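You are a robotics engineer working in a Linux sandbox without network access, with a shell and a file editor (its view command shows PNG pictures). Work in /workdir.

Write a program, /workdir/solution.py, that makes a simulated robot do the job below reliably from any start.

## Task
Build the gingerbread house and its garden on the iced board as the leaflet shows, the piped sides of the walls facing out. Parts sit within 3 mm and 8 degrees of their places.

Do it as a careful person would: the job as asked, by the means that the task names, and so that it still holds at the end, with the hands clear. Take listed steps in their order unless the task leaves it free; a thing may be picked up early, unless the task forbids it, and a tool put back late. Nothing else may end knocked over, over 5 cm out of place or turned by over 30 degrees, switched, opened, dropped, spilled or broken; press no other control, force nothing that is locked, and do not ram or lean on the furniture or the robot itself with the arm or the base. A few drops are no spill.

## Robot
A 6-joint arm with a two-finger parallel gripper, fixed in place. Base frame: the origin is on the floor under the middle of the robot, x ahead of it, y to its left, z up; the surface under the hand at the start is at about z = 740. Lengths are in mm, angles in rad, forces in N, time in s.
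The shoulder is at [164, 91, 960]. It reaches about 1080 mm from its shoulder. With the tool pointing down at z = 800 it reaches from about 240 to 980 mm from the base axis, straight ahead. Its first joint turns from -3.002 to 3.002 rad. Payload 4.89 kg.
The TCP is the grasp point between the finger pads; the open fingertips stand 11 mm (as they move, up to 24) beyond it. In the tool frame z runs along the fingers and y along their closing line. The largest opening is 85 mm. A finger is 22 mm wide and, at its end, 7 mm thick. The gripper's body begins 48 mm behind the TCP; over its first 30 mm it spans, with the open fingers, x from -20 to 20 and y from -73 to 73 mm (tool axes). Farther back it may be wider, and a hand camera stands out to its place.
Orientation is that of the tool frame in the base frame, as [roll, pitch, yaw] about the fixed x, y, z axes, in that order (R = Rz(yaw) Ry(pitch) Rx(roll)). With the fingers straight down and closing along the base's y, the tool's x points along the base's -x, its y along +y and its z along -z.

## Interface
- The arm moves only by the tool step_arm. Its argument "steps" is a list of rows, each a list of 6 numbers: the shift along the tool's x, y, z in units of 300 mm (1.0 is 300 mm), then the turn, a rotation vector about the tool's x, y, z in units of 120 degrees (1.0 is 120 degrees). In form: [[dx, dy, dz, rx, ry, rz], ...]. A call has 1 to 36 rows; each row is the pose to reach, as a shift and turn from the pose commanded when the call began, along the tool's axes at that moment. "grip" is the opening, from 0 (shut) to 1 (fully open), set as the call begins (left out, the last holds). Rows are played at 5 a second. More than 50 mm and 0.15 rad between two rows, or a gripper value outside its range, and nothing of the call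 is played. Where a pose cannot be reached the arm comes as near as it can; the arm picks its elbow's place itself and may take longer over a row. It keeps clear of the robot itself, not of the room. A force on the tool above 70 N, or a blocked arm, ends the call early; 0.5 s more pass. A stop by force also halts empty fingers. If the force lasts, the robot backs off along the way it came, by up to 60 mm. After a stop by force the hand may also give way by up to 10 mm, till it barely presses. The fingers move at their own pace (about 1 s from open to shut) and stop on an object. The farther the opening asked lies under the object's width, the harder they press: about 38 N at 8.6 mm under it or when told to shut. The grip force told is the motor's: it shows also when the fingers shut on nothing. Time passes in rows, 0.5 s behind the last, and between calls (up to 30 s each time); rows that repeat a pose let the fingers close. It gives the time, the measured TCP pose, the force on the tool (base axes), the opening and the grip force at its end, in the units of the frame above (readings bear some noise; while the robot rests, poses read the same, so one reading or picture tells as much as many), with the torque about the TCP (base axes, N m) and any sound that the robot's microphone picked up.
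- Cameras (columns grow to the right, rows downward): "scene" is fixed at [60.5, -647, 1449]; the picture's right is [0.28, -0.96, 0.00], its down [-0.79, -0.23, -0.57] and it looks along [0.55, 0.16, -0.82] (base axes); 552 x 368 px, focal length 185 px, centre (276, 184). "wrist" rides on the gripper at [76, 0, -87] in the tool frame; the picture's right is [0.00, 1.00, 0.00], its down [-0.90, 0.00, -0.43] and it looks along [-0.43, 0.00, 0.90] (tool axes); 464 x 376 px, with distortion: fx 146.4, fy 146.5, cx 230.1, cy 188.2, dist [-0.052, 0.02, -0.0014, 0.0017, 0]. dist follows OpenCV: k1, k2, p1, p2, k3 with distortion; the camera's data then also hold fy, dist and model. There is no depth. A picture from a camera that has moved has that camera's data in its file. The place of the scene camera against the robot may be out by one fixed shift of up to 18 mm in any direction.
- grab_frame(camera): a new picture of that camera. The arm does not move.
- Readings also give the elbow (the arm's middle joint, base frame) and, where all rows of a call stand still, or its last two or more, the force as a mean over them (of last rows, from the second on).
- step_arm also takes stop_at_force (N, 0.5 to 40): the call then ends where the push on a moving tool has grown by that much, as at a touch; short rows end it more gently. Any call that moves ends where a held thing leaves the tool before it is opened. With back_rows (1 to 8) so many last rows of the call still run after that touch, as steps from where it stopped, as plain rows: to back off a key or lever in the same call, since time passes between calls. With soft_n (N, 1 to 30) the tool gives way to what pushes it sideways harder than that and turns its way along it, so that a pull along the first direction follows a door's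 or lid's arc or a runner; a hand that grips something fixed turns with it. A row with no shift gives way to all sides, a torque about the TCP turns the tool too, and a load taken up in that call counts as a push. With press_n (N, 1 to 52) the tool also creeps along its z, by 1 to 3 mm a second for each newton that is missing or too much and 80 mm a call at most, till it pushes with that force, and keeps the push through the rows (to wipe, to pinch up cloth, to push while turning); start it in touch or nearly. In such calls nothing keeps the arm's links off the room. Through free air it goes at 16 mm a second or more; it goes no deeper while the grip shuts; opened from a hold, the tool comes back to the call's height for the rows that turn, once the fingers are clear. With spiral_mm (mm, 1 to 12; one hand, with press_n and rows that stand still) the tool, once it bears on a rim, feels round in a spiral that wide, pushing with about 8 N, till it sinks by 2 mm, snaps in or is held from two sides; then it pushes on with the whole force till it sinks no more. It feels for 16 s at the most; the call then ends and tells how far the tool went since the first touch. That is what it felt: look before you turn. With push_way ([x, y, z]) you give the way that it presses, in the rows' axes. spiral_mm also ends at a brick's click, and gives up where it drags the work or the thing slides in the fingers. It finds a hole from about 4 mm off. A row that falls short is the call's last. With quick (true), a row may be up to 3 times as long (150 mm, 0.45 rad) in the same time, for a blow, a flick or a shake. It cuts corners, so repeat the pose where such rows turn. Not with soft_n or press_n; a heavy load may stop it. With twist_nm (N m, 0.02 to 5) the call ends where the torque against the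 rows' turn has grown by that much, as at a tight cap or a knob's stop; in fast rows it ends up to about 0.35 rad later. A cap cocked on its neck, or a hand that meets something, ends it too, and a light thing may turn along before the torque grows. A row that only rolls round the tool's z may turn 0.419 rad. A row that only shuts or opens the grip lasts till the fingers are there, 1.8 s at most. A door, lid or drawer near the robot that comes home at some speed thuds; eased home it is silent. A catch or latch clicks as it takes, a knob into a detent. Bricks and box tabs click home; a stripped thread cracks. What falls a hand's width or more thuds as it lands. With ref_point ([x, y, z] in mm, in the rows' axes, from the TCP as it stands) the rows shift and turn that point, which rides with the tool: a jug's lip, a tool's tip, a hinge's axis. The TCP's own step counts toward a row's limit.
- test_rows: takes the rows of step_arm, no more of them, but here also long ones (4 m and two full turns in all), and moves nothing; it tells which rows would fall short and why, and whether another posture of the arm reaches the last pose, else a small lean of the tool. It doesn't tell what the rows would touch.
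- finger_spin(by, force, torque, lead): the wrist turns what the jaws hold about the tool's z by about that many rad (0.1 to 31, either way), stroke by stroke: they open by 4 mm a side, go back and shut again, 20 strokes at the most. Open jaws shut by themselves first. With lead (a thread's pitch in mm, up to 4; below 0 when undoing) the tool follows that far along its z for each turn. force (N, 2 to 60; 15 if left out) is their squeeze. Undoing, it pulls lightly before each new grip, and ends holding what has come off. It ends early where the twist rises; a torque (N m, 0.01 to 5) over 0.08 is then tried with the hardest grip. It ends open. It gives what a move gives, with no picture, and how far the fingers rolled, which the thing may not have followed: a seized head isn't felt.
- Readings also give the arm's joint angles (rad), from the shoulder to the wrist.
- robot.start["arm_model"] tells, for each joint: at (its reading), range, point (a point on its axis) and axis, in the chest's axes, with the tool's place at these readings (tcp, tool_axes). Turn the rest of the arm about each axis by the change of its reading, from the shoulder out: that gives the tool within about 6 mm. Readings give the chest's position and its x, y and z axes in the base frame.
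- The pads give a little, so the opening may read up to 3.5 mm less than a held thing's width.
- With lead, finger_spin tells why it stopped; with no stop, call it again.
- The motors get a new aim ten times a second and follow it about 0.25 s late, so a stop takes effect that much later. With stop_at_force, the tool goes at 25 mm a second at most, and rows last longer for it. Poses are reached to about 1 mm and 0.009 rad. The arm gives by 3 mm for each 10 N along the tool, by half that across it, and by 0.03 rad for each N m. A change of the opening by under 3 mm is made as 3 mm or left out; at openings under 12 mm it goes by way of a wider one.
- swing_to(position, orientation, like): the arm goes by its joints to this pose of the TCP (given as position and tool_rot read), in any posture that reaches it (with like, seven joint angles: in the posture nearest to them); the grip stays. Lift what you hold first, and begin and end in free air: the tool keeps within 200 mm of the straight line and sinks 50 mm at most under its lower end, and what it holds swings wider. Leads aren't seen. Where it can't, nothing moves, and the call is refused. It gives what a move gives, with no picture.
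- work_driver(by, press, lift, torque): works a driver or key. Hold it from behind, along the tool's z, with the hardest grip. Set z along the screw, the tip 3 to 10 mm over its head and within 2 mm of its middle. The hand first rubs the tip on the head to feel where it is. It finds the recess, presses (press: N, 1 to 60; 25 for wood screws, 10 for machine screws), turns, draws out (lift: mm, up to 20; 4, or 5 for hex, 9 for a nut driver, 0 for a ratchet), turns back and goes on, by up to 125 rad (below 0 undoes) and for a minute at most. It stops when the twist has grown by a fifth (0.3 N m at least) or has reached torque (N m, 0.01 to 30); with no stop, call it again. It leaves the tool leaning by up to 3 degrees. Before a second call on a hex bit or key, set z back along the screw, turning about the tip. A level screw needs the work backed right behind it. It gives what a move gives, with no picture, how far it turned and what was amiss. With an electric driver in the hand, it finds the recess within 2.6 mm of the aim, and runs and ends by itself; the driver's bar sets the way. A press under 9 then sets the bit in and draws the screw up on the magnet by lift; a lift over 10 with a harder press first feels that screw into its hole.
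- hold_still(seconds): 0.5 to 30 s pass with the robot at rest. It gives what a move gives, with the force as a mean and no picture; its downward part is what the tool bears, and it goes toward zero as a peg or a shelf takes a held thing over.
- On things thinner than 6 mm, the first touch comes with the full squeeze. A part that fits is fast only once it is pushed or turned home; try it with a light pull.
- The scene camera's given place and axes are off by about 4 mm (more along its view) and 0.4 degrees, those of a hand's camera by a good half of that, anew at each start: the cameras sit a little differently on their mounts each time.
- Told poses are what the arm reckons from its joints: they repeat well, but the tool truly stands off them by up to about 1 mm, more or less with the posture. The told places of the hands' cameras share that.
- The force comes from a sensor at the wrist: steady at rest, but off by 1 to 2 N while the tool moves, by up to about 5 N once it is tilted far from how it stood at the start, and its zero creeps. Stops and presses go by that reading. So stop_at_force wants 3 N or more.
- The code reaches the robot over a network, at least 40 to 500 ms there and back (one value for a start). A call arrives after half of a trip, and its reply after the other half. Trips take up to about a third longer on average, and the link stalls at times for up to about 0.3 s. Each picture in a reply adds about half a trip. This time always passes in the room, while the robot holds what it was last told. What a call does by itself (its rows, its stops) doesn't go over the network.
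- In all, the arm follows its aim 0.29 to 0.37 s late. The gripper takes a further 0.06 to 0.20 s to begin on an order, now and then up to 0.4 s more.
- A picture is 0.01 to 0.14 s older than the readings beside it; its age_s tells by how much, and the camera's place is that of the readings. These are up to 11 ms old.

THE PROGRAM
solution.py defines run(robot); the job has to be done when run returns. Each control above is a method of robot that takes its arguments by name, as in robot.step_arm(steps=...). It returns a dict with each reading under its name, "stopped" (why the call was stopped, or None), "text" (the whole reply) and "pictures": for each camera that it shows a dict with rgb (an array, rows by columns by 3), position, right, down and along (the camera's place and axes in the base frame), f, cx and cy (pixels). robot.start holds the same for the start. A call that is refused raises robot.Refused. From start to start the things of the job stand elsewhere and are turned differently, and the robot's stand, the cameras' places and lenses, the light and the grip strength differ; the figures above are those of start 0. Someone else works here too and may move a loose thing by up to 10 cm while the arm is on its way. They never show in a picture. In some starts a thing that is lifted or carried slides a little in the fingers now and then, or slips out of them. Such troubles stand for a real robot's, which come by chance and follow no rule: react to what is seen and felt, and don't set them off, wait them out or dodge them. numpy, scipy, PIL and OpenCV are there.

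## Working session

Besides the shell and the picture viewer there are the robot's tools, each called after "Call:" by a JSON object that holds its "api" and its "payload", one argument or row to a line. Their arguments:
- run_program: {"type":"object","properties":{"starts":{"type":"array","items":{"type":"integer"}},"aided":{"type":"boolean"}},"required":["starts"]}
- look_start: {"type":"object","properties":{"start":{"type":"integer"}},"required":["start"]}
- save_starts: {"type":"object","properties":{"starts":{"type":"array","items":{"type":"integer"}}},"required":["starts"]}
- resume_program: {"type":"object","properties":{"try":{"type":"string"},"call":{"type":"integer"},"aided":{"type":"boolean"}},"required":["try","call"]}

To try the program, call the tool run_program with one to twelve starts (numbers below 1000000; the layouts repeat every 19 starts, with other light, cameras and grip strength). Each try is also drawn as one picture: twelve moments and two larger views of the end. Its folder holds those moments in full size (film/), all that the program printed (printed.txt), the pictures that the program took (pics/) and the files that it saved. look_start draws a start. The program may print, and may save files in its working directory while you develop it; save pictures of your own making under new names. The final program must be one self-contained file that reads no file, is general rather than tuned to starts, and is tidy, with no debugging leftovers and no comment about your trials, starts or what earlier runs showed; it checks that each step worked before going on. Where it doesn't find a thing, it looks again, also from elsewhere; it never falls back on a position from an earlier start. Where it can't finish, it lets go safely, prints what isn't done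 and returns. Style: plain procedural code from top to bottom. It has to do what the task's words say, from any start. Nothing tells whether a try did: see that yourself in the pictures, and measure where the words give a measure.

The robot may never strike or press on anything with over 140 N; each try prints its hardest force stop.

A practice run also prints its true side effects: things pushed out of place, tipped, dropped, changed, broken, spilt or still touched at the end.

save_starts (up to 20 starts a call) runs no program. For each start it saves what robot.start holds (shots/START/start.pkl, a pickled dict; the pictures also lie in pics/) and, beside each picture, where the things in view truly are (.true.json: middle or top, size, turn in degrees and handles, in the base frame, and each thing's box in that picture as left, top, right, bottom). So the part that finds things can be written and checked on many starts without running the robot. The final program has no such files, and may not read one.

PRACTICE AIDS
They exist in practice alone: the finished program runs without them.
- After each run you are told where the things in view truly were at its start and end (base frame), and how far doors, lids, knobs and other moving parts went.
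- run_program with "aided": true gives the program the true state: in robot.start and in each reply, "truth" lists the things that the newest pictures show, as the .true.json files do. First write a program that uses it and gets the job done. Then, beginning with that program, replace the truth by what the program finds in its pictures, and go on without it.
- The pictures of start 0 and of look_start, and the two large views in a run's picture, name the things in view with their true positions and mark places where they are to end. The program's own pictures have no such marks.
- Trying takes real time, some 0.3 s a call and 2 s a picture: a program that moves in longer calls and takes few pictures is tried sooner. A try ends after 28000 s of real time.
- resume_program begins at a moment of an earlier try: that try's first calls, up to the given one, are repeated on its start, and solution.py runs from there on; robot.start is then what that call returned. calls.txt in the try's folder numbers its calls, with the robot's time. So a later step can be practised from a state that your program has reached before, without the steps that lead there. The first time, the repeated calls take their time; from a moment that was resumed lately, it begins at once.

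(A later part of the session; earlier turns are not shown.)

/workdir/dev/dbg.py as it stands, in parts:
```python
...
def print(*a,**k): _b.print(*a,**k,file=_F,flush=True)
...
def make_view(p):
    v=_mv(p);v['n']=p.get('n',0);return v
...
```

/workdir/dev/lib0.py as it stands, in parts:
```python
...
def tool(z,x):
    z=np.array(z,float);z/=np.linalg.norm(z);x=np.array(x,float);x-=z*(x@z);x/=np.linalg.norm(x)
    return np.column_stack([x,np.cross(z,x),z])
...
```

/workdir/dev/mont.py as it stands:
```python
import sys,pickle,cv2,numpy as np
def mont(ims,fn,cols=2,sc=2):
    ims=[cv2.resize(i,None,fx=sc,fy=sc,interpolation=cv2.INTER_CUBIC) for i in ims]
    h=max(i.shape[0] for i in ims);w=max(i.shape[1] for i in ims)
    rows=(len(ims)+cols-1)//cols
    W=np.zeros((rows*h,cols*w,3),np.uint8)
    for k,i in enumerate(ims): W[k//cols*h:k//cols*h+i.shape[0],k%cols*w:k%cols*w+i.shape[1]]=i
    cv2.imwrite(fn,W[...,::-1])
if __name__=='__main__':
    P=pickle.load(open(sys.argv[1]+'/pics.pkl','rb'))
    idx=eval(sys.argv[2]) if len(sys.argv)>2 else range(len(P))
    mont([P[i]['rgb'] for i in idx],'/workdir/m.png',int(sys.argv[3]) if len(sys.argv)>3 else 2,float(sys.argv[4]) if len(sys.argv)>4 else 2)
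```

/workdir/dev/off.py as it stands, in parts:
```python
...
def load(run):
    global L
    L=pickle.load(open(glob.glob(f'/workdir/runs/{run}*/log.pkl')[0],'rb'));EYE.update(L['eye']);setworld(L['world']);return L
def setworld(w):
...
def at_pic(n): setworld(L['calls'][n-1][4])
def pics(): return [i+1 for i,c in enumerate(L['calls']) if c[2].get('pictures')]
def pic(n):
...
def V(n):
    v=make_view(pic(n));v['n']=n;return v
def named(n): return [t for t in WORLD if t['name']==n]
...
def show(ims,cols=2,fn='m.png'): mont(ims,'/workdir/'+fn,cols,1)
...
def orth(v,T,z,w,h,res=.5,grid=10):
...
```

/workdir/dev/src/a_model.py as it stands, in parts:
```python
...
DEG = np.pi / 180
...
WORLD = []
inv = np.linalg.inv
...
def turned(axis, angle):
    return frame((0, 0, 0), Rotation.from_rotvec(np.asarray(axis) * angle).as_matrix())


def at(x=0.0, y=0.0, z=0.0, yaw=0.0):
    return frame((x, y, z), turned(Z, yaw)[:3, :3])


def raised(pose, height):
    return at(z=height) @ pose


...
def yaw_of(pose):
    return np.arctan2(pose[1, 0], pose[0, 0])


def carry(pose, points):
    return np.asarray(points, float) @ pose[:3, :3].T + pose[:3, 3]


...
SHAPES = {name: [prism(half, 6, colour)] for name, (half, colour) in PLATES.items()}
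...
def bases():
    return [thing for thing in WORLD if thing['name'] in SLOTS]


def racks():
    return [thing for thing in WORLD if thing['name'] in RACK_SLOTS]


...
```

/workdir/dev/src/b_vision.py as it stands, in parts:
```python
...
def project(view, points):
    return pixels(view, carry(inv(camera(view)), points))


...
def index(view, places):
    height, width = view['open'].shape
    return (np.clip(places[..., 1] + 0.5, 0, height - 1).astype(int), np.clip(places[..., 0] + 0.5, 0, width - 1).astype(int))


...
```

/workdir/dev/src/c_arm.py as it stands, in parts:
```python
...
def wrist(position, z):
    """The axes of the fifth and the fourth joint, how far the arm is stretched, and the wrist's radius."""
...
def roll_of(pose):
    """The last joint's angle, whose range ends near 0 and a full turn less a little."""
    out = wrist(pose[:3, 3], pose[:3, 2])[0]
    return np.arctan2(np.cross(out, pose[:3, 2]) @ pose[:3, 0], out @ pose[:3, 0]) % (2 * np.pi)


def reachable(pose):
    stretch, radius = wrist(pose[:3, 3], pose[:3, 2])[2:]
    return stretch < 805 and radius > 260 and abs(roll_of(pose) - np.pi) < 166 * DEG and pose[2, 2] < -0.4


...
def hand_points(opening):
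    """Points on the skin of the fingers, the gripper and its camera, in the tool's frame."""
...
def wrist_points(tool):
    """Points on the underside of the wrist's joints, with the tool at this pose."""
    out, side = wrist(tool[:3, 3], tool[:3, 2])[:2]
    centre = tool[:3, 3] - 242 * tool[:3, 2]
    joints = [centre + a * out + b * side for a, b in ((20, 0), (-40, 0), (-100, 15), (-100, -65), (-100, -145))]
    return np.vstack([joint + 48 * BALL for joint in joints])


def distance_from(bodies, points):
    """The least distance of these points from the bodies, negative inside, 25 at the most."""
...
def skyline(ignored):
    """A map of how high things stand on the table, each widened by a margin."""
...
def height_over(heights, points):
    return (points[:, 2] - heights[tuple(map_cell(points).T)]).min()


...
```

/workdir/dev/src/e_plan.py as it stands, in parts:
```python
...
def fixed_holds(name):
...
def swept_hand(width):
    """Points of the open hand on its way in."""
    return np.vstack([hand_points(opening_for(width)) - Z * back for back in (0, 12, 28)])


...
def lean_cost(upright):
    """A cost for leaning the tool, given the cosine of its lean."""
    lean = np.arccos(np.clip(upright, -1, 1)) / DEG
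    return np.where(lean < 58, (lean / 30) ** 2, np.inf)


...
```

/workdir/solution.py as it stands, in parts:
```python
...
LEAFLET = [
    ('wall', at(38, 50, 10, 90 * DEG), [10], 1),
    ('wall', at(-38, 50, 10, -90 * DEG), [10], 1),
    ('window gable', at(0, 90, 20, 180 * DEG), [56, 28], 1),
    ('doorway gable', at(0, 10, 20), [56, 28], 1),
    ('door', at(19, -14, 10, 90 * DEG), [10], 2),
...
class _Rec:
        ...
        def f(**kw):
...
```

```bash
cd /workdir && cat > /tmp/a.py <<'E'
exec(open('dev/off.py').read())
def why(tool,width,thing):
    h=skyline(thing); pts=carry(tool,np.vstack([swept_hand(width),hand_points(width)]))
    near=sorted((distance_from(SHAPES[t['name']],carry(inv(t['pose']),pts)),t['name']) for t in WORLD if t is not thing)[:2]
    return [reachable(p) for p in (tool,raised(tool,25),tool@at(z=-40))], round(wrist(tool[:3,3],tool[:3,2])[2]), round(np.degrees(roll_of(tool))), round(height_over(h,wrist_points(tool))), [(round(float(a),1),b) for a,b in near]
for r,name,k in (('019_start193','roof',5),('019_start195','window gable',2),('019_start195','forked tree',9),('019_start197','pointed tree',11),('019_start197','roof',6)):
    load(r); f=[f for f in L['fits'] if f['name']=='wall'][0]; setworld(f['world']); board=named('board')[0]
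    print(r,name,[carry(inv(board['pose']),b['pose'][:3,3]).round() for b in racks()+named('backdrop')],[round(np.degrees(yaw_of(b['pose']))) for b in bases()])
    for thing in named(name):
        o=min(fixed_holds(name),key=lambda o:o['cost']+lean_cost(-o['hand'][2,2])+(9 if o['rough'] else 0)+(name=='pointed tree')*abs(o['hand'][2,3]-87)*9)
        for fl in (1,-1):
            H=o['hand']*(fl,fl,1,1)
            print('  here',why(thing['pose']@H,o['width'],thing)); print('  there',why(board['pose']@LEAFLET[k][1]@H,o['width'],thing))
E
python /tmp/a.py | sed 's/np.True_/T/g;s/np.False_/F/g'
```

```text
019_start193 roof [array([ -58., -306.,    0.]), array([-41., 315.,  -0.]), array([391.,  -7.,   0.])] [-46, -138, -135]
  here ([T, T, T], 428, 236, 198, [(1.2, 'grey rack'), (6.8, 'lollipop')])
  there ([T, T, T], 717, 278, -42, [(-27.3, 'backdrop'), (25.0, 'blue rack')])
  here ([T, T, T], 428, 56, 198, [(1.2, 'grey rack'), (6.8, 'lollipop')])
  there ([T, T, T], 717, 98, -42, [(-27.3, 'backdrop'), (25.0, 'blue rack')])
019_start195 window gable [array([ 324., -128.,    0.]), array([-326., -123.,   -0.]), array([  2., 311.,   0.])] [-136, -135, -136]
  here ([T, T, T], 778, 129, 202, [(25.0, 'backdrop'), (25.0, 'blue rack')])
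  there ([T, T, T], 766, 284, 24, [(-51.7, 'backdrop'), (25.0, 'blue rack')])
  here ([T, T, T], 778, 309, 202, [(25.0, 'backdrop'), (25.0, 'blue rack')])
  there ([T, T, T], 766, 104, 24, [(-51.7, 'backdrop'), (25.0, 'blue rack')])
019_start195 forked tree [array([ 324., -128.,    0.]), array([-326., -123.,   -0.]), array([  2., 311.,   0.])] [-136, -135, -136]
  here ([T, T, T], 715, 122, 174, [(19.1, 'pointed tree'), (25.0, 'backdrop')])
  there ([T, T, T], 748, 111, 2, [(-22.6, 'backdrop'), (25.0, 'blue rack')])
  here ([T, T, T], 715, 302, 174, [(19.1, 'pointed tree'), (25.0, 'backdrop')])
  there ([T, T, T], 748, 291, 2, [(-22.6, 'backdrop'), (25.0, 'blue rack')])
  here ([T, T, T], 679, 87, 174, [(19.1, 'pointed tree'), (25.0, 'backdrop')])
  there ([T, T, T], 748, 111, 2, [(-22.6, 'backdrop'), (25.0, 'blue rack')])
  here ([T, T, T], 679, 267, 174, [(19.1, 'pointed tree'), (25.0, 'backdrop')])
  there ([T, T, T], 748, 291, 2, [(-22.6, 'backdrop'), (25.0, 'blue rack')])
019_start197 pointed tree [array([ 76., 334.,  -0.]), array([  78., -306.,    0.]), array([-379.,   14.,    0.])] [138, -132, -142]
  here ([T, T, T], 618, 133, 219, [(25.0, 'backdrop'), (25.0, 'blue rack')])
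  there ([T, T, T], 459, 124, 282, [(25.0, 'backdrop'), (25.0, 'blue rack')])
  here ([T, T, T], 618, 313, 219, [(25.0, 'backdrop'), (25.0, 'blue rack')])
  there ([T, T, T], 459, 304, 282, [(25.0, 'backdrop'), (25.0, 'blue rack')])
  here ([T, T, T], 497, 85, 220, [(25.0, 'backdrop'), (25.0, 'blue rack')])
  there ([T, T, T], 459, 124, 282, [(25.0, 'backdrop'), (25.0, 'blue rack')])
  here ([T, T, T], 497, 265, 220, [(25.0, 'backdrop'), (25.0, 'blue rack')])
  there ([T, T, T], 459, 304, 282, [(25.0, 'backdrop'), (25.0, 'blue rack')])
019_start197 roof [array([ 76., 334.,  -0.]), array([  78., -306.,    0.]), array([-379.,   14.,    0.])] [138, -132, -142]
  here ([T, T, T], 512, 344, 181, [(9.2, 'grey rack'), (25.0, 'backdrop')])
  there ([T, T, T], 771, 107, -41, [(-32.2, 'backdrop'), (25.0, 'blue rack')])
  here ([T, T, T], 512, 164, 181, [(9.2, 'grey rack'), (25.0, 'backdrop')])
  there ([T, T, T], 771, 287, -41, [(-32.2, 'backdrop'), (25.0, 'blue rack')])
  here ([T, T, T], 367, 139, 207, [(1.2, 'blue rack'), (22.5, 'lollipop')])
  there ([T, T, T], 771, 107, -41, [(-32.2, 'backdrop'), (25.0, 'blue rack')])
  here ([T, T, T], 367, 319, 207, [(1.2, 'blue rack'), (22.5, 'lollipop')])
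  there ([T, T, T], 771, 287, -41, [(-32.2, 'backdrop'), (25.0, 'blue rack')])
```

```bash
cd /workdir && cat > /tmp/a.py <<'E'
exec(open('dev/off.py').read())
ims=[]
for s in (190,191,192,193,194,195,196,197,199,200,201,203):
    load('019_start%d'%s); f=[f for f in L['fits'] if f['name']=='wall'][0]; setworld(f['world']); board=named('board')[0]
    T=at(*board['pose'][:2,3],0,-135*DEG)
    p=dict(L['start']['pictures']['scene']); v=make_view(p)
    im=orth(v,T@at(0,130),740,1320,860,2.8,0).copy()
    for y in (200,300,400): cv2.line(im,(0,int((560-y)/2.8)),(999,int((560-y)/2.8)),(0,255,255),1)
    cv2.putText(im,str(s),(3,300),0,.6,(255,255,0),2); ims.append(im)
    print(s,round(np.degrees(yaw_of(board['pose']))),[carry(inv(T),b['pose'][:3,3])[:2].round() for b in racks()],'abs y',round(board['pose'][:2,3]@[.707,-.707]))
show(ims,4)
E
python /tmp/a.py
```

```text
190 -135 [array([321., -54.]), array([-316.,  -40.])] abs y 688
191 -135 [array([337., -56.]), array([-319.,  -30.])] abs y 689
192 -136 [array([330., -48.]), array([-349.,  -16.])] abs y 747
193 -46 [array([305., -64.]), array([-316.,  -34.])] abs y 636
194 -134 [array([318., -41.]), array([-372.,  -38.])] abs y 623
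195 -136 [array([ 322., -132.]), array([-328., -119.])] abs y 815
196 -135 [array([331., -57.]), array([-362.,  -38.])] abs y 588
197 138 [array([338., -58.]), array([-301.,  -94.])] abs y 681
199 -50 [array([328., -89.]), array([-294.,  -91.])] abs y 800
200 128 [array([ 314., -147.]), array([-306., -151.])] abs y 791
201 -131 [array([335., -44.]), array([-324.,  -55.])] abs y 650
203 -135 [array([313., -68.]), array([-327.,  -54.])] abs y 638
```

View /workdir/m.png

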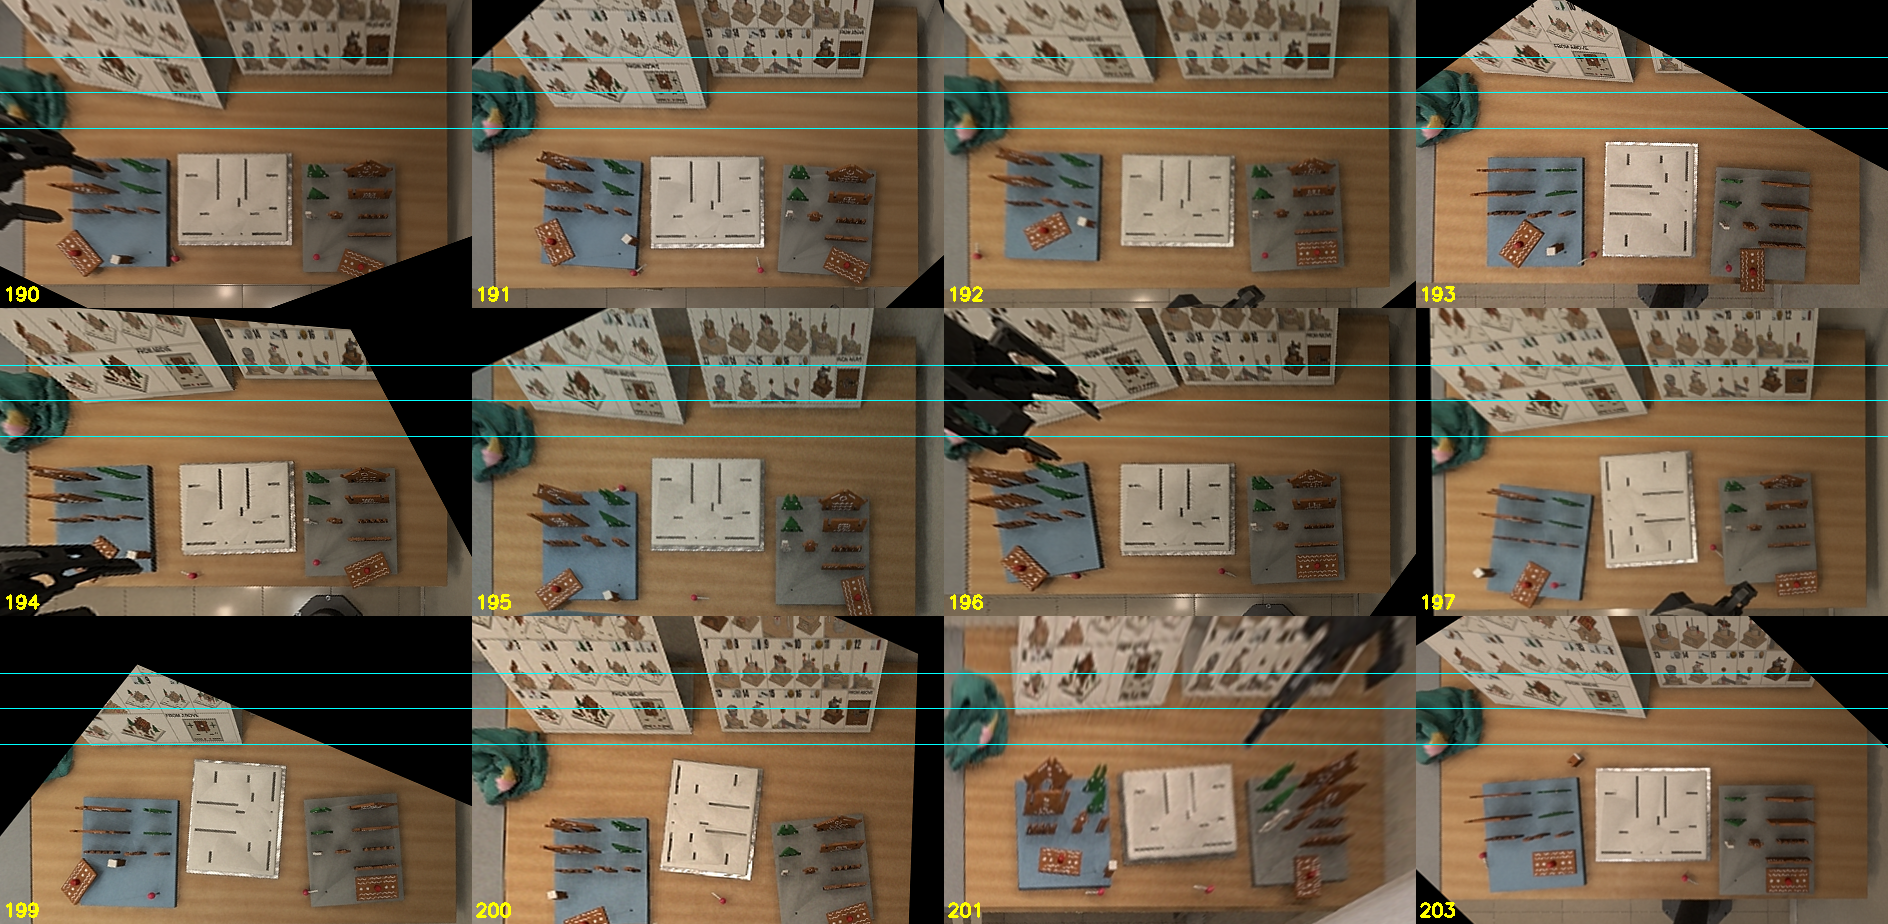

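```bash
cd /workdir && cat > /tmp/a.py <<'E'
exec(open('dev/off.py').read())
ims=[]
for s,v0,x0 in ((199,205,-130),(200,238,-220),(195,245,-200)):
    load('019_start%d'%s); f=[f for f in L['fits'] if f['name']=='wall'][0]; setworld(f['world']); board=named('board')[0]
    T=at(*board['pose'][:2,3],740,-135*DEG)
    vs=[make_view(dict(L['start']['pictures']['scene']))]+[V(n) for n in pics()[:11]]
    def samp(v,F,x,y):
        m=project(v,carry(F,np.stack([x,y,x*0],-1))).astype(np.float32)
        return cv2.remap(v['rgb'].mean(2),m,None,cv2.INTER_LINEAR), v['open'][index(v,m)]
    x,y=np.meshgrid(np.arange(-110,110,3.),np.arange(10,200,3.)); res=[]
    for d in range(-20,21,5):
      for yaw in range(-12,13,3):
        for lean in range(0,40,3):
            F=T@at(x0,v0+d,0,yaw*DEG)@turned(X,(90-lean)*DEG); S=[samp(v,F,x,y) for v in vs]; sc=0
            for i in range(len(S)):
                for j in range(i):
                    k=S[i][1]&S[j][1]
                    if k.sum()>600: sc+=np.corrcoef(S[i][0][k],S[j][0][k])[0,1]*k.mean()
            res.append((sc,d,yaw,lean))
    res.sort(reverse=True); print(s,np.round(res[:3],2).tolist())
    _,d,yaw,lean=res[0]; F=T@at(x0,v0+d,0,yaw*DEG)@turned(X,(90-lean)*DEG)@at(0,250)
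    ims.append(orth(vs[0],F,0,700,700,1.6,50))
show(ims,3)
E
python /tmp/a.py
```

```text
199 [[1.85, -20.0, -12.0, 36.0], [1.84, -20.0, -12.0, 33.0], [1.82, -20.0, -12.0, 39.0]]
200 [[0.3, -20.0, 12.0, 0.0], [0.29, -20.0, -3.0, 0.0], [0.28, -20.0, -6.0, 0.0]]
195 [[0.72, -20.0, -6.0, 39.0], [0.72, -20.0, -9.0, 39.0], [0.71, -20.0, -12.0, 39.0]]
```

View /workdir/m.png

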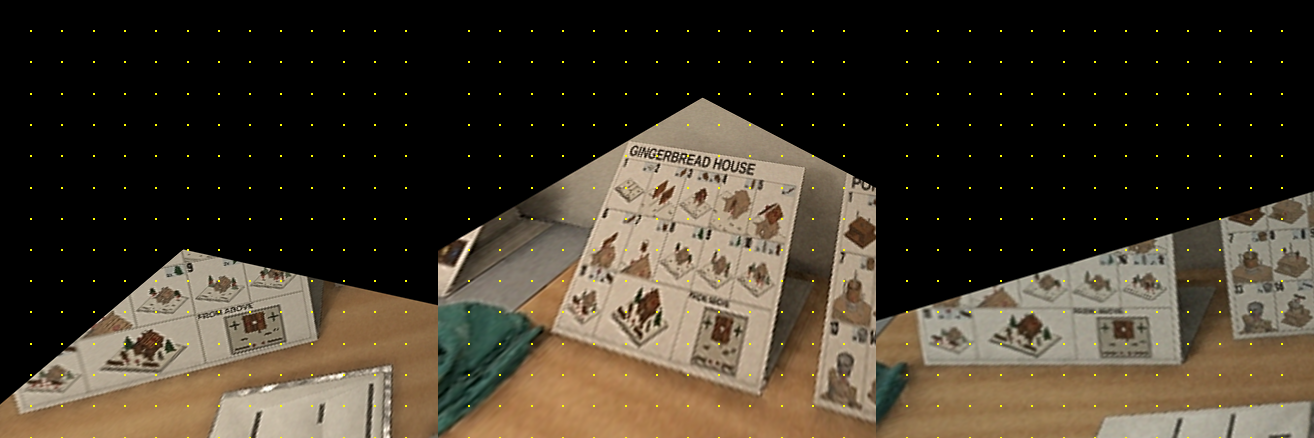

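```bash
cd /workdir && wc -l dev/src/* && cat mk.sh && ls runs | tail -30
```

```text
  283 dev/src/a_model.py
  240 dev/src/b_vision.py
  258 dev/src/c_arm.py
  336 dev/src/d_find.py
  245 dev/src/e_plan.py
  176 dev/src/f_do.py
  130 dev/src/g_run.py
 1668 total
#!/bin/bash
# usage: mk.sh [extra.py]  -> development build of solution.py
cd /workdir; cat dev/src/[a-z]_*.py $1 dev/dbg.py > solution.py; python -c "import ast;ast.parse(open('solution.py').read())"
011_start18
012_start18
013_start1
014_start3
014_start6
014_start7
014_start8
015_start13
015_start15
015_start3
015_start7
015_start8
015_start9
016_start12
016_start8
017_start8
018_start18
019_start190
019_start191
019_start192
019_start193
019_start194
019_start195
019_start196
019_start197
019_start199
019_start200
019_start201
019_start203
020_start197
```

```bash
cd /workdir && cat dev/src/a_model.py
```

```text
"""Builds the gingerbread house and its garden from the parts in the two racks.

Lengths are in mm, angles in rad, poses are 4 x 4 matrices in the base frame.
A plate's own frame lies in the middle of its foot, z up, the piped side toward -y.
That of the chimney lies in its middle, that of a lollipop in its ball.
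"""
from functools import lru_cache

import cv2
import numpy as np
from scipy.ndimage import gaussian_filter1d
from scipy.spatial.transform import Rotation

X, Y, Z = np.eye(3)
DEG = np.pi / 180
TABLE = 740.0
RACK_TOP, BOARD_TOP, SLOT_DEPTH = 14.0, 20.0, 10.0
RANDOM = np.random.default_rng(1)
WORLD = []
inv = np.linalg.inv


# ---------------------------------------------------------------- poses

def unit(v):
    return np.asarray(v, float) / np.linalg.norm(v)


def heading(angle):
    return np.array([np.cos(angle), np.sin(angle), 0.0])


def frame(position, axes):
    pose = np.eye(4)
    pose[:3, :3], pose[:3, 3] = axes, position
    return pose


def turned(axis, angle):
    return frame((0, 0, 0), Rotation.from_rotvec(np.asarray(axis) * angle).as_matrix())


def at(x=0.0, y=0.0, z=0.0, yaw=0.0):
    return frame((x, y, z), turned(Z, yaw)[:3, :3])


def raised(pose, height):
    return at(z=height) @ pose


def nudges(steps):
    """Poses from rows of a shift and a rotation vector."""
    steps = np.atleast_2d(steps)
    poses = np.tile(np.eye(4), (len(steps), 1, 1))
    poses[:, :3, 3] = steps[:, :3]
    poses[:, :3, :3] = Rotation.from_rotvec(steps[:, 3:]).as_matrix()
    return poses


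def difference(start, end):
    """Shift and rotation vector from one pose to another, in the first one's axes."""
    step = inv(start) @ end
    return np.r_[step[:3, 3], Rotation.from_matrix(step[:3, :3]).as_rotvec()]


def yaw_of(pose):
    return np.arctan2(pose[1, 0], pose[0, 0])


def carry(pose, points):
    return np.asarray(points, float) @ pose[:3, :3].T + pose[:3, 3]


def pointing(position, z, x):
    z = unit(z)
    x = unit(x - z * (x @ z))
    return frame(position, np.column_stack([x, np.cross(z, x), z]))


# ---------------------------------------------------------------- shapes

BROWN, RED, PINK, GREEN, BLUE, GREY, WHITE, DARK = range(8)


def solid(vertices, faces, colour, core, spacing=4.0):
    """A closed mesh, with sample points along its outer edges."""
    vertices = np.asarray(vertices, float)
    normals = np.array([unit(np.cross(vertices[f], vertices[np.roll(f, -1)]).sum(0)) for f in faces])
    owner = {(a, b): k for k, f in enumerate(faces) for a, b in zip(f, np.roll(f, -1))}
    edges = []
    for (a, b), k in owner.items():
        side, n1, n2 = vertices[b] - vertices[a], normals[k], normals[owner[b, a]]
        if a < b and np.cross(n1, n2) @ side > -1e-6:
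            count = int(np.ceil(np.linalg.norm(side) / spacing))
            edges += [np.r_[vertices[a] + side * (i + 0.5) / count, side / count, n1, n2, colour, core]
                      for i in range(count)]
    return {'vertices': vertices, 'faces': faces, 'normals': normals, 'edges': np.array(edges), 'colour': colour}


def distance_map(outline):
    """A function that gives the distance of 2D points from a polygon, negative inside."""
    corner = np.min(outline, 0) - 30
    size = np.ceil((np.max(outline, 0) + 30 - corner) * 4).astype(int)
    mask = cv2.fillPoly(np.zeros(size[::-1], np.uint8), [np.round((outline - corner) * 4).astype(np.int32)], 1)
    distances = (cv2.distanceTransform(1 - mask, cv2.DIST_L2, 5) - cv2.distanceTransform(mask, cv2.DIST_L2, 5)) / 4

    def distance(points):
        u, v = np.clip((points - corner) * 4 + 0.5, 0, size - 1).astype(int).T
        return distances[v, u]

    return distance


def prism(half, thickness, colour, core=2.0, spacing=4.0):
    """A slab from the right half of its outline, given as x, z from the foot upward."""
    outline = list(half) + [(-x, z) for x, z in half[::-1] if x > 0]
    n = len(outline)
    vertices = [(x, y, z) for y in (-thickness / 2, thickness / 2) for x, z in outline]
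    faces = [list(range(n)), list(range(2 * n - 1, n - 1, -1))]
    faces += [[i, i + n, (i + 1) % n + n, (i + 1) % n] for i in range(n)]
    across = distance_map(outline)

    def distance(points):
        beyond = np.array([across(points[:, ::2]), abs(points[:, 1]) - thickness / 2])
        return np.hypot(*np.maximum(beyond, 0)) + np.minimum(beyond.max(0), 0)

    return {**solid(vertices, faces, colour, core, spacing), 'distance': distance, 'outline': np.float32(outline)}


def block(width, depth, low, high, colour, core, spacing=4.0):
    return prism([(width / 2, low), (width / 2, high)], depth, colour, core, spacing)


def lathe(profile, colour, core, n=14):
    vertices = [heading(2 * np.pi * i / n) * r + Z * z for r, z in profile for i in range(n)]
    faces = [list(range(n - 1, -1, -1)), list(range(len(vertices) - n, len(vertices)))]
    faces += [[k + i, k + (i + 1) % n, k + (i + 1) % n + n, k + i + n]
              for k in range(0, len(vertices) - n, n) for i in range(n)]
    across = distance_map(profile + [(-r, z) for r, z in profile[::-1]])
    return {**solid(vertices, faces, colour, core),
            'distance': lambda points: across(np.c_[np.hypot(points[:, 0], points[:, 1]), points[:, 2]])}


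def dark_patch(pose, width, depth, spacing):
    """Edge samples of a dark rectangle, a slot or a mark, that shows toward the z of its pose."""
    corners = carry(pose, [(a * width / 2, b * depth / 2, 0) for a, b in ((-1, -1), (1, -1), (1, 1), (-1, 1))])
    edges = solid(corners, [[0, 1, 2, 3], [3, 2, 1, 0]], DARK, min(2.0, depth / 2), spacing)['edges']
    for normals in (edges[:, 6:9], edges[:, 9:12]):
        normals[normals @ pose[:3, 2] < 0] = 0
    return edges


def arc(radius, z, first, last, n):
    return [(radius * np.cos(a), z + radius * np.sin(a)) for a in np.linspace(first, last, n) * DEG]


GABLE = [(34.5, 0), (34.5, 28.5), (41.5, 28.5), (41.5, 0), (52, 0), (52, 32.5), (65.5, 48), (59.5, 53), (55, 47.3),
         (3.6, 90), (3.6, 79.5)]
PLATES = {
    'wall': ([(56, 0), (56, 66), (43.5, 66), (43.5, 38), (36.5, 38), (36.5, 66)], BROWN),
    'window gable': (GABLE, BROWN),
    'doorway gable': (arc(12, 27, 75, 0, 4) + [(12, 0)] + GABLE, BROWN),
    'door': ([(12, 0)] + arc(12, 38, 0, 78, 5), BROWN),
    'ridge': ([(36.5, 0), (36.5, 7), (43.5, 7), (43.5, 0), (58, 0), (58, 37), (10.5, 37), (10.5, 32)], BROWN),
    'forked tree': ([(15, 0), (15, 10), (30, 10), (21, 32), (23.5, 32), (15, 52), (17.5, 52), (9, 70), (3.5, 70),
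                     (3.5, 40)], GREEN),
    'pointed tree': ([(3.5, 30), (3.5, 0), (30, 0), (21, 22), (23.5, 22), (15, 42), (17.5, 42), (0, 80)], GREEN),
    'man': ([(12, 0), (12, 10), (14.5, 15), (9, 32), (9, 38.5), (19, 40), (21, 44.5), (16, 50.5)]
            + arc(10, 57.5, -40, 78, 6), BROWN),
    'snowman': ([(10, 0)] + arc(14.5, 25, -46, 68, 7) + arc(10, 48, -50, 45, 5) + [(7, 63)], WHITE),
    'fence': ([(40, 0), (40, 31), (34, 38), (28, 31), (28, 25), (23, 25), (23, 31), (17, 38), (11, 31), (11, 25),
               (6, 25), (6, 31), (0, 38)], BROWN),
}
SHAPES = {name: [prism(half, 6, colour)] for name, (half, colour) in PLATES.items()}
SHAPES.update({
    'roof': [block(116, 66, 0, 6, BROWN, 6), lathe([(9, 6), (9, 15), (7.5, 19), (5, 21)], RED, 5)],
    'chimney': [prism([(3.5, -7.5), (3.5, -14.5), (5.5, -17.5), (10, -17.5), (10, 13.5)], 18, BROWN, 3, 3.0),
                block(22, 20, 13.5, 17.5, WHITE, 2, 3.0)],
    'lollipop': [lathe(arc(9, 0, -78, 78, 8), PINK, 5), lathe([(2, -41), (2, -9)], WHITE, 2, 8)],
    'board': [block(300, 240, 0, BOARD_TOP, WHITE, 40, 20.0), block(320, 260, 0, 4, WHITE, 40, 400.0)],
    'grey rack': [block(260, 300, 0, RACK_TOP, GREY, 15, 12.0)],
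    'blue rack': [block(260, 300, 0, RACK_TOP, BLUE, 15, 12.0)],
    'backdrop': [block(1300, 400, 0, 270, GREY, 15, 400.0)],
})
EDGES = {name: np.vstack([body['edges'] for body in bodies]) for name, bodies in SHAPES.items()}
EDGES['snowman'] = np.vstack([EDGES['snowman']] + [
    dark_patch(at(0, 3 * side, z) @ turned(X, -side * np.pi / 2), width, height, 2.0)
    for side in (1, -1) for z, width, height in ((57.2, 13, 2.4), (39, 13, 2.4), (29.7, 4, 4), (20.2, 4, 4))])
CORNERS = {name: np.vstack([body['vertices'] for body in bodies]) for name, bodies in SHAPES.items()}
SKINS = {name: np.vstack([CORNERS[name], EDGES[name][:, :3]]) for name in SHAPES}
PIPED = ('wall', 'window gable', 'doorway gable')

# Where each plate stands in its rack.
SHARED_SLOTS = {'wall': (55, 55), 'fence': (65, 0), 'man': (-35, 0), 'pointed tree': (-85, 55), 'forked tree': (-85, 115)}
RACK_SLOTS = {
    'grey rack': {**SHARED_SLOTS, 'window gable': (50, 115), 'ridge': (55, -50), 'snowman': (-100, 0)},
    'blue rack': {**{name: (-x, y) for name, (x, y) in SHARED_SLOTS.items()}, 'doorway gable': (-50, 115), 'door': (100, 0)},
}

# The slots and holes of the racks and the board: x, y, length along x, length along y.
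SLOTS = {rack: [(x, y, 2 * max(a for a, z in PLATES[name][0] if z == 0) + 1, 7) for name, (x, y) in places.items()]
         + [(-85 if rack == 'grey rack' else 85, -110, 5, 5)] for rack, places in RACK_SLOTS.items()}
SLOTS['board'] = [(-38, 50, 7, 113), (38, 50, 7, 113), (-110, 60, 31, 7), (110, 60, 31, 7), (19, -14, 7, 25),
                  (-75, -45, 25, 7), (62, -45, 25, 7), (112, -30, 21, 7), (-95, -100, 81, 7), (95, -100, 81, 7),
                  (-26, -100, 5, 5), (26, -100, 5, 5)]
TOPS = {'board': BOARD_TOP, 'grey rack': RACK_TOP, 'blue rack': RACK_TOP}
SLOT_EDGES = {name: np.vstack([dark_patch(at(x, y, TOPS[name]), width, depth, 8.0) for x, y, width, depth in slots])
              for name, slots in SLOTS.items()}


def centroid(name):
    """Where a part balances, in its own frame."""
    if name not in PLATES:
        return 3 * Z if name == 'roof' else 0 * Z
    moments = cv2.moments(SHAPES[name][0]['outline'])
    return Z * moments['m01'] / moments['m00']


# ---------------------------------------------------------------- what stands where


def new_thing(name, pose, base=None):
    """Enters a thing into the world. With a base, it moves along with that rack or board."""
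    thing = {'name': name, 'pose': pose, 'base': base}
    WORLD.append(thing)
    return thing


def forget(thing):
    WORLD[:] = [other for other in WORLD if other is not thing and other['base'] is not thing]


def bases():
    return [thing for thing in WORLD if thing['name'] in SLOTS]


def racks():
    return [thing for thing in WORLD if thing['name'] in RACK_SLOTS]


def nearest_base(point):
    return min(bases(), key=lambda base: np.linalg.norm((base['pose'][:3, 3] - point)[:2]))


def support_heights(points):
    """Heights of the table, rack or board under points."""
    heights = np.full(len(points), TABLE)
    for base in bases():
        top = SHAPES[base['name']][0]['vertices'].max(0)
        heights[(abs(carry(inv(base['pose']), points)[:, :2]) < top[:2]).all(1)] = TABLE + top[2]
    return heights


def corners_of(thing):
    return carry(thing['pose'], CORNERS[thing['name']])


def middle_of(thing):
    return carry(thing['pose'], centroid(thing['name']))


def riders(base):
    return [thing for thing in WORLD if thing['base'] is base]


def put(thing, pose):
    step = pose @ inv(thing['pose'])
    for rider in riders(thing):
        rider['pose'] = step @ rider['pose']
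    thing['pose'] = pose


def edges_with_riders(base):
    """Edge samples of a rack or the board and of all that stands in it, in its own frame."""
    rows = [EDGES[base['name']]]
    for rider in riders(base):
        pose, edges = inv(base['pose']) @ rider['pose'], EDGES[rider['name']].copy()
        edges[:, :12] = (edges[:, :12].reshape(-1, 3) @ pose[:3, :3].T).reshape(-1, 12)
        edges[:, :3] += pose[:3, 3]
        rows.append(edges)
    return np.vstack(rows)
```

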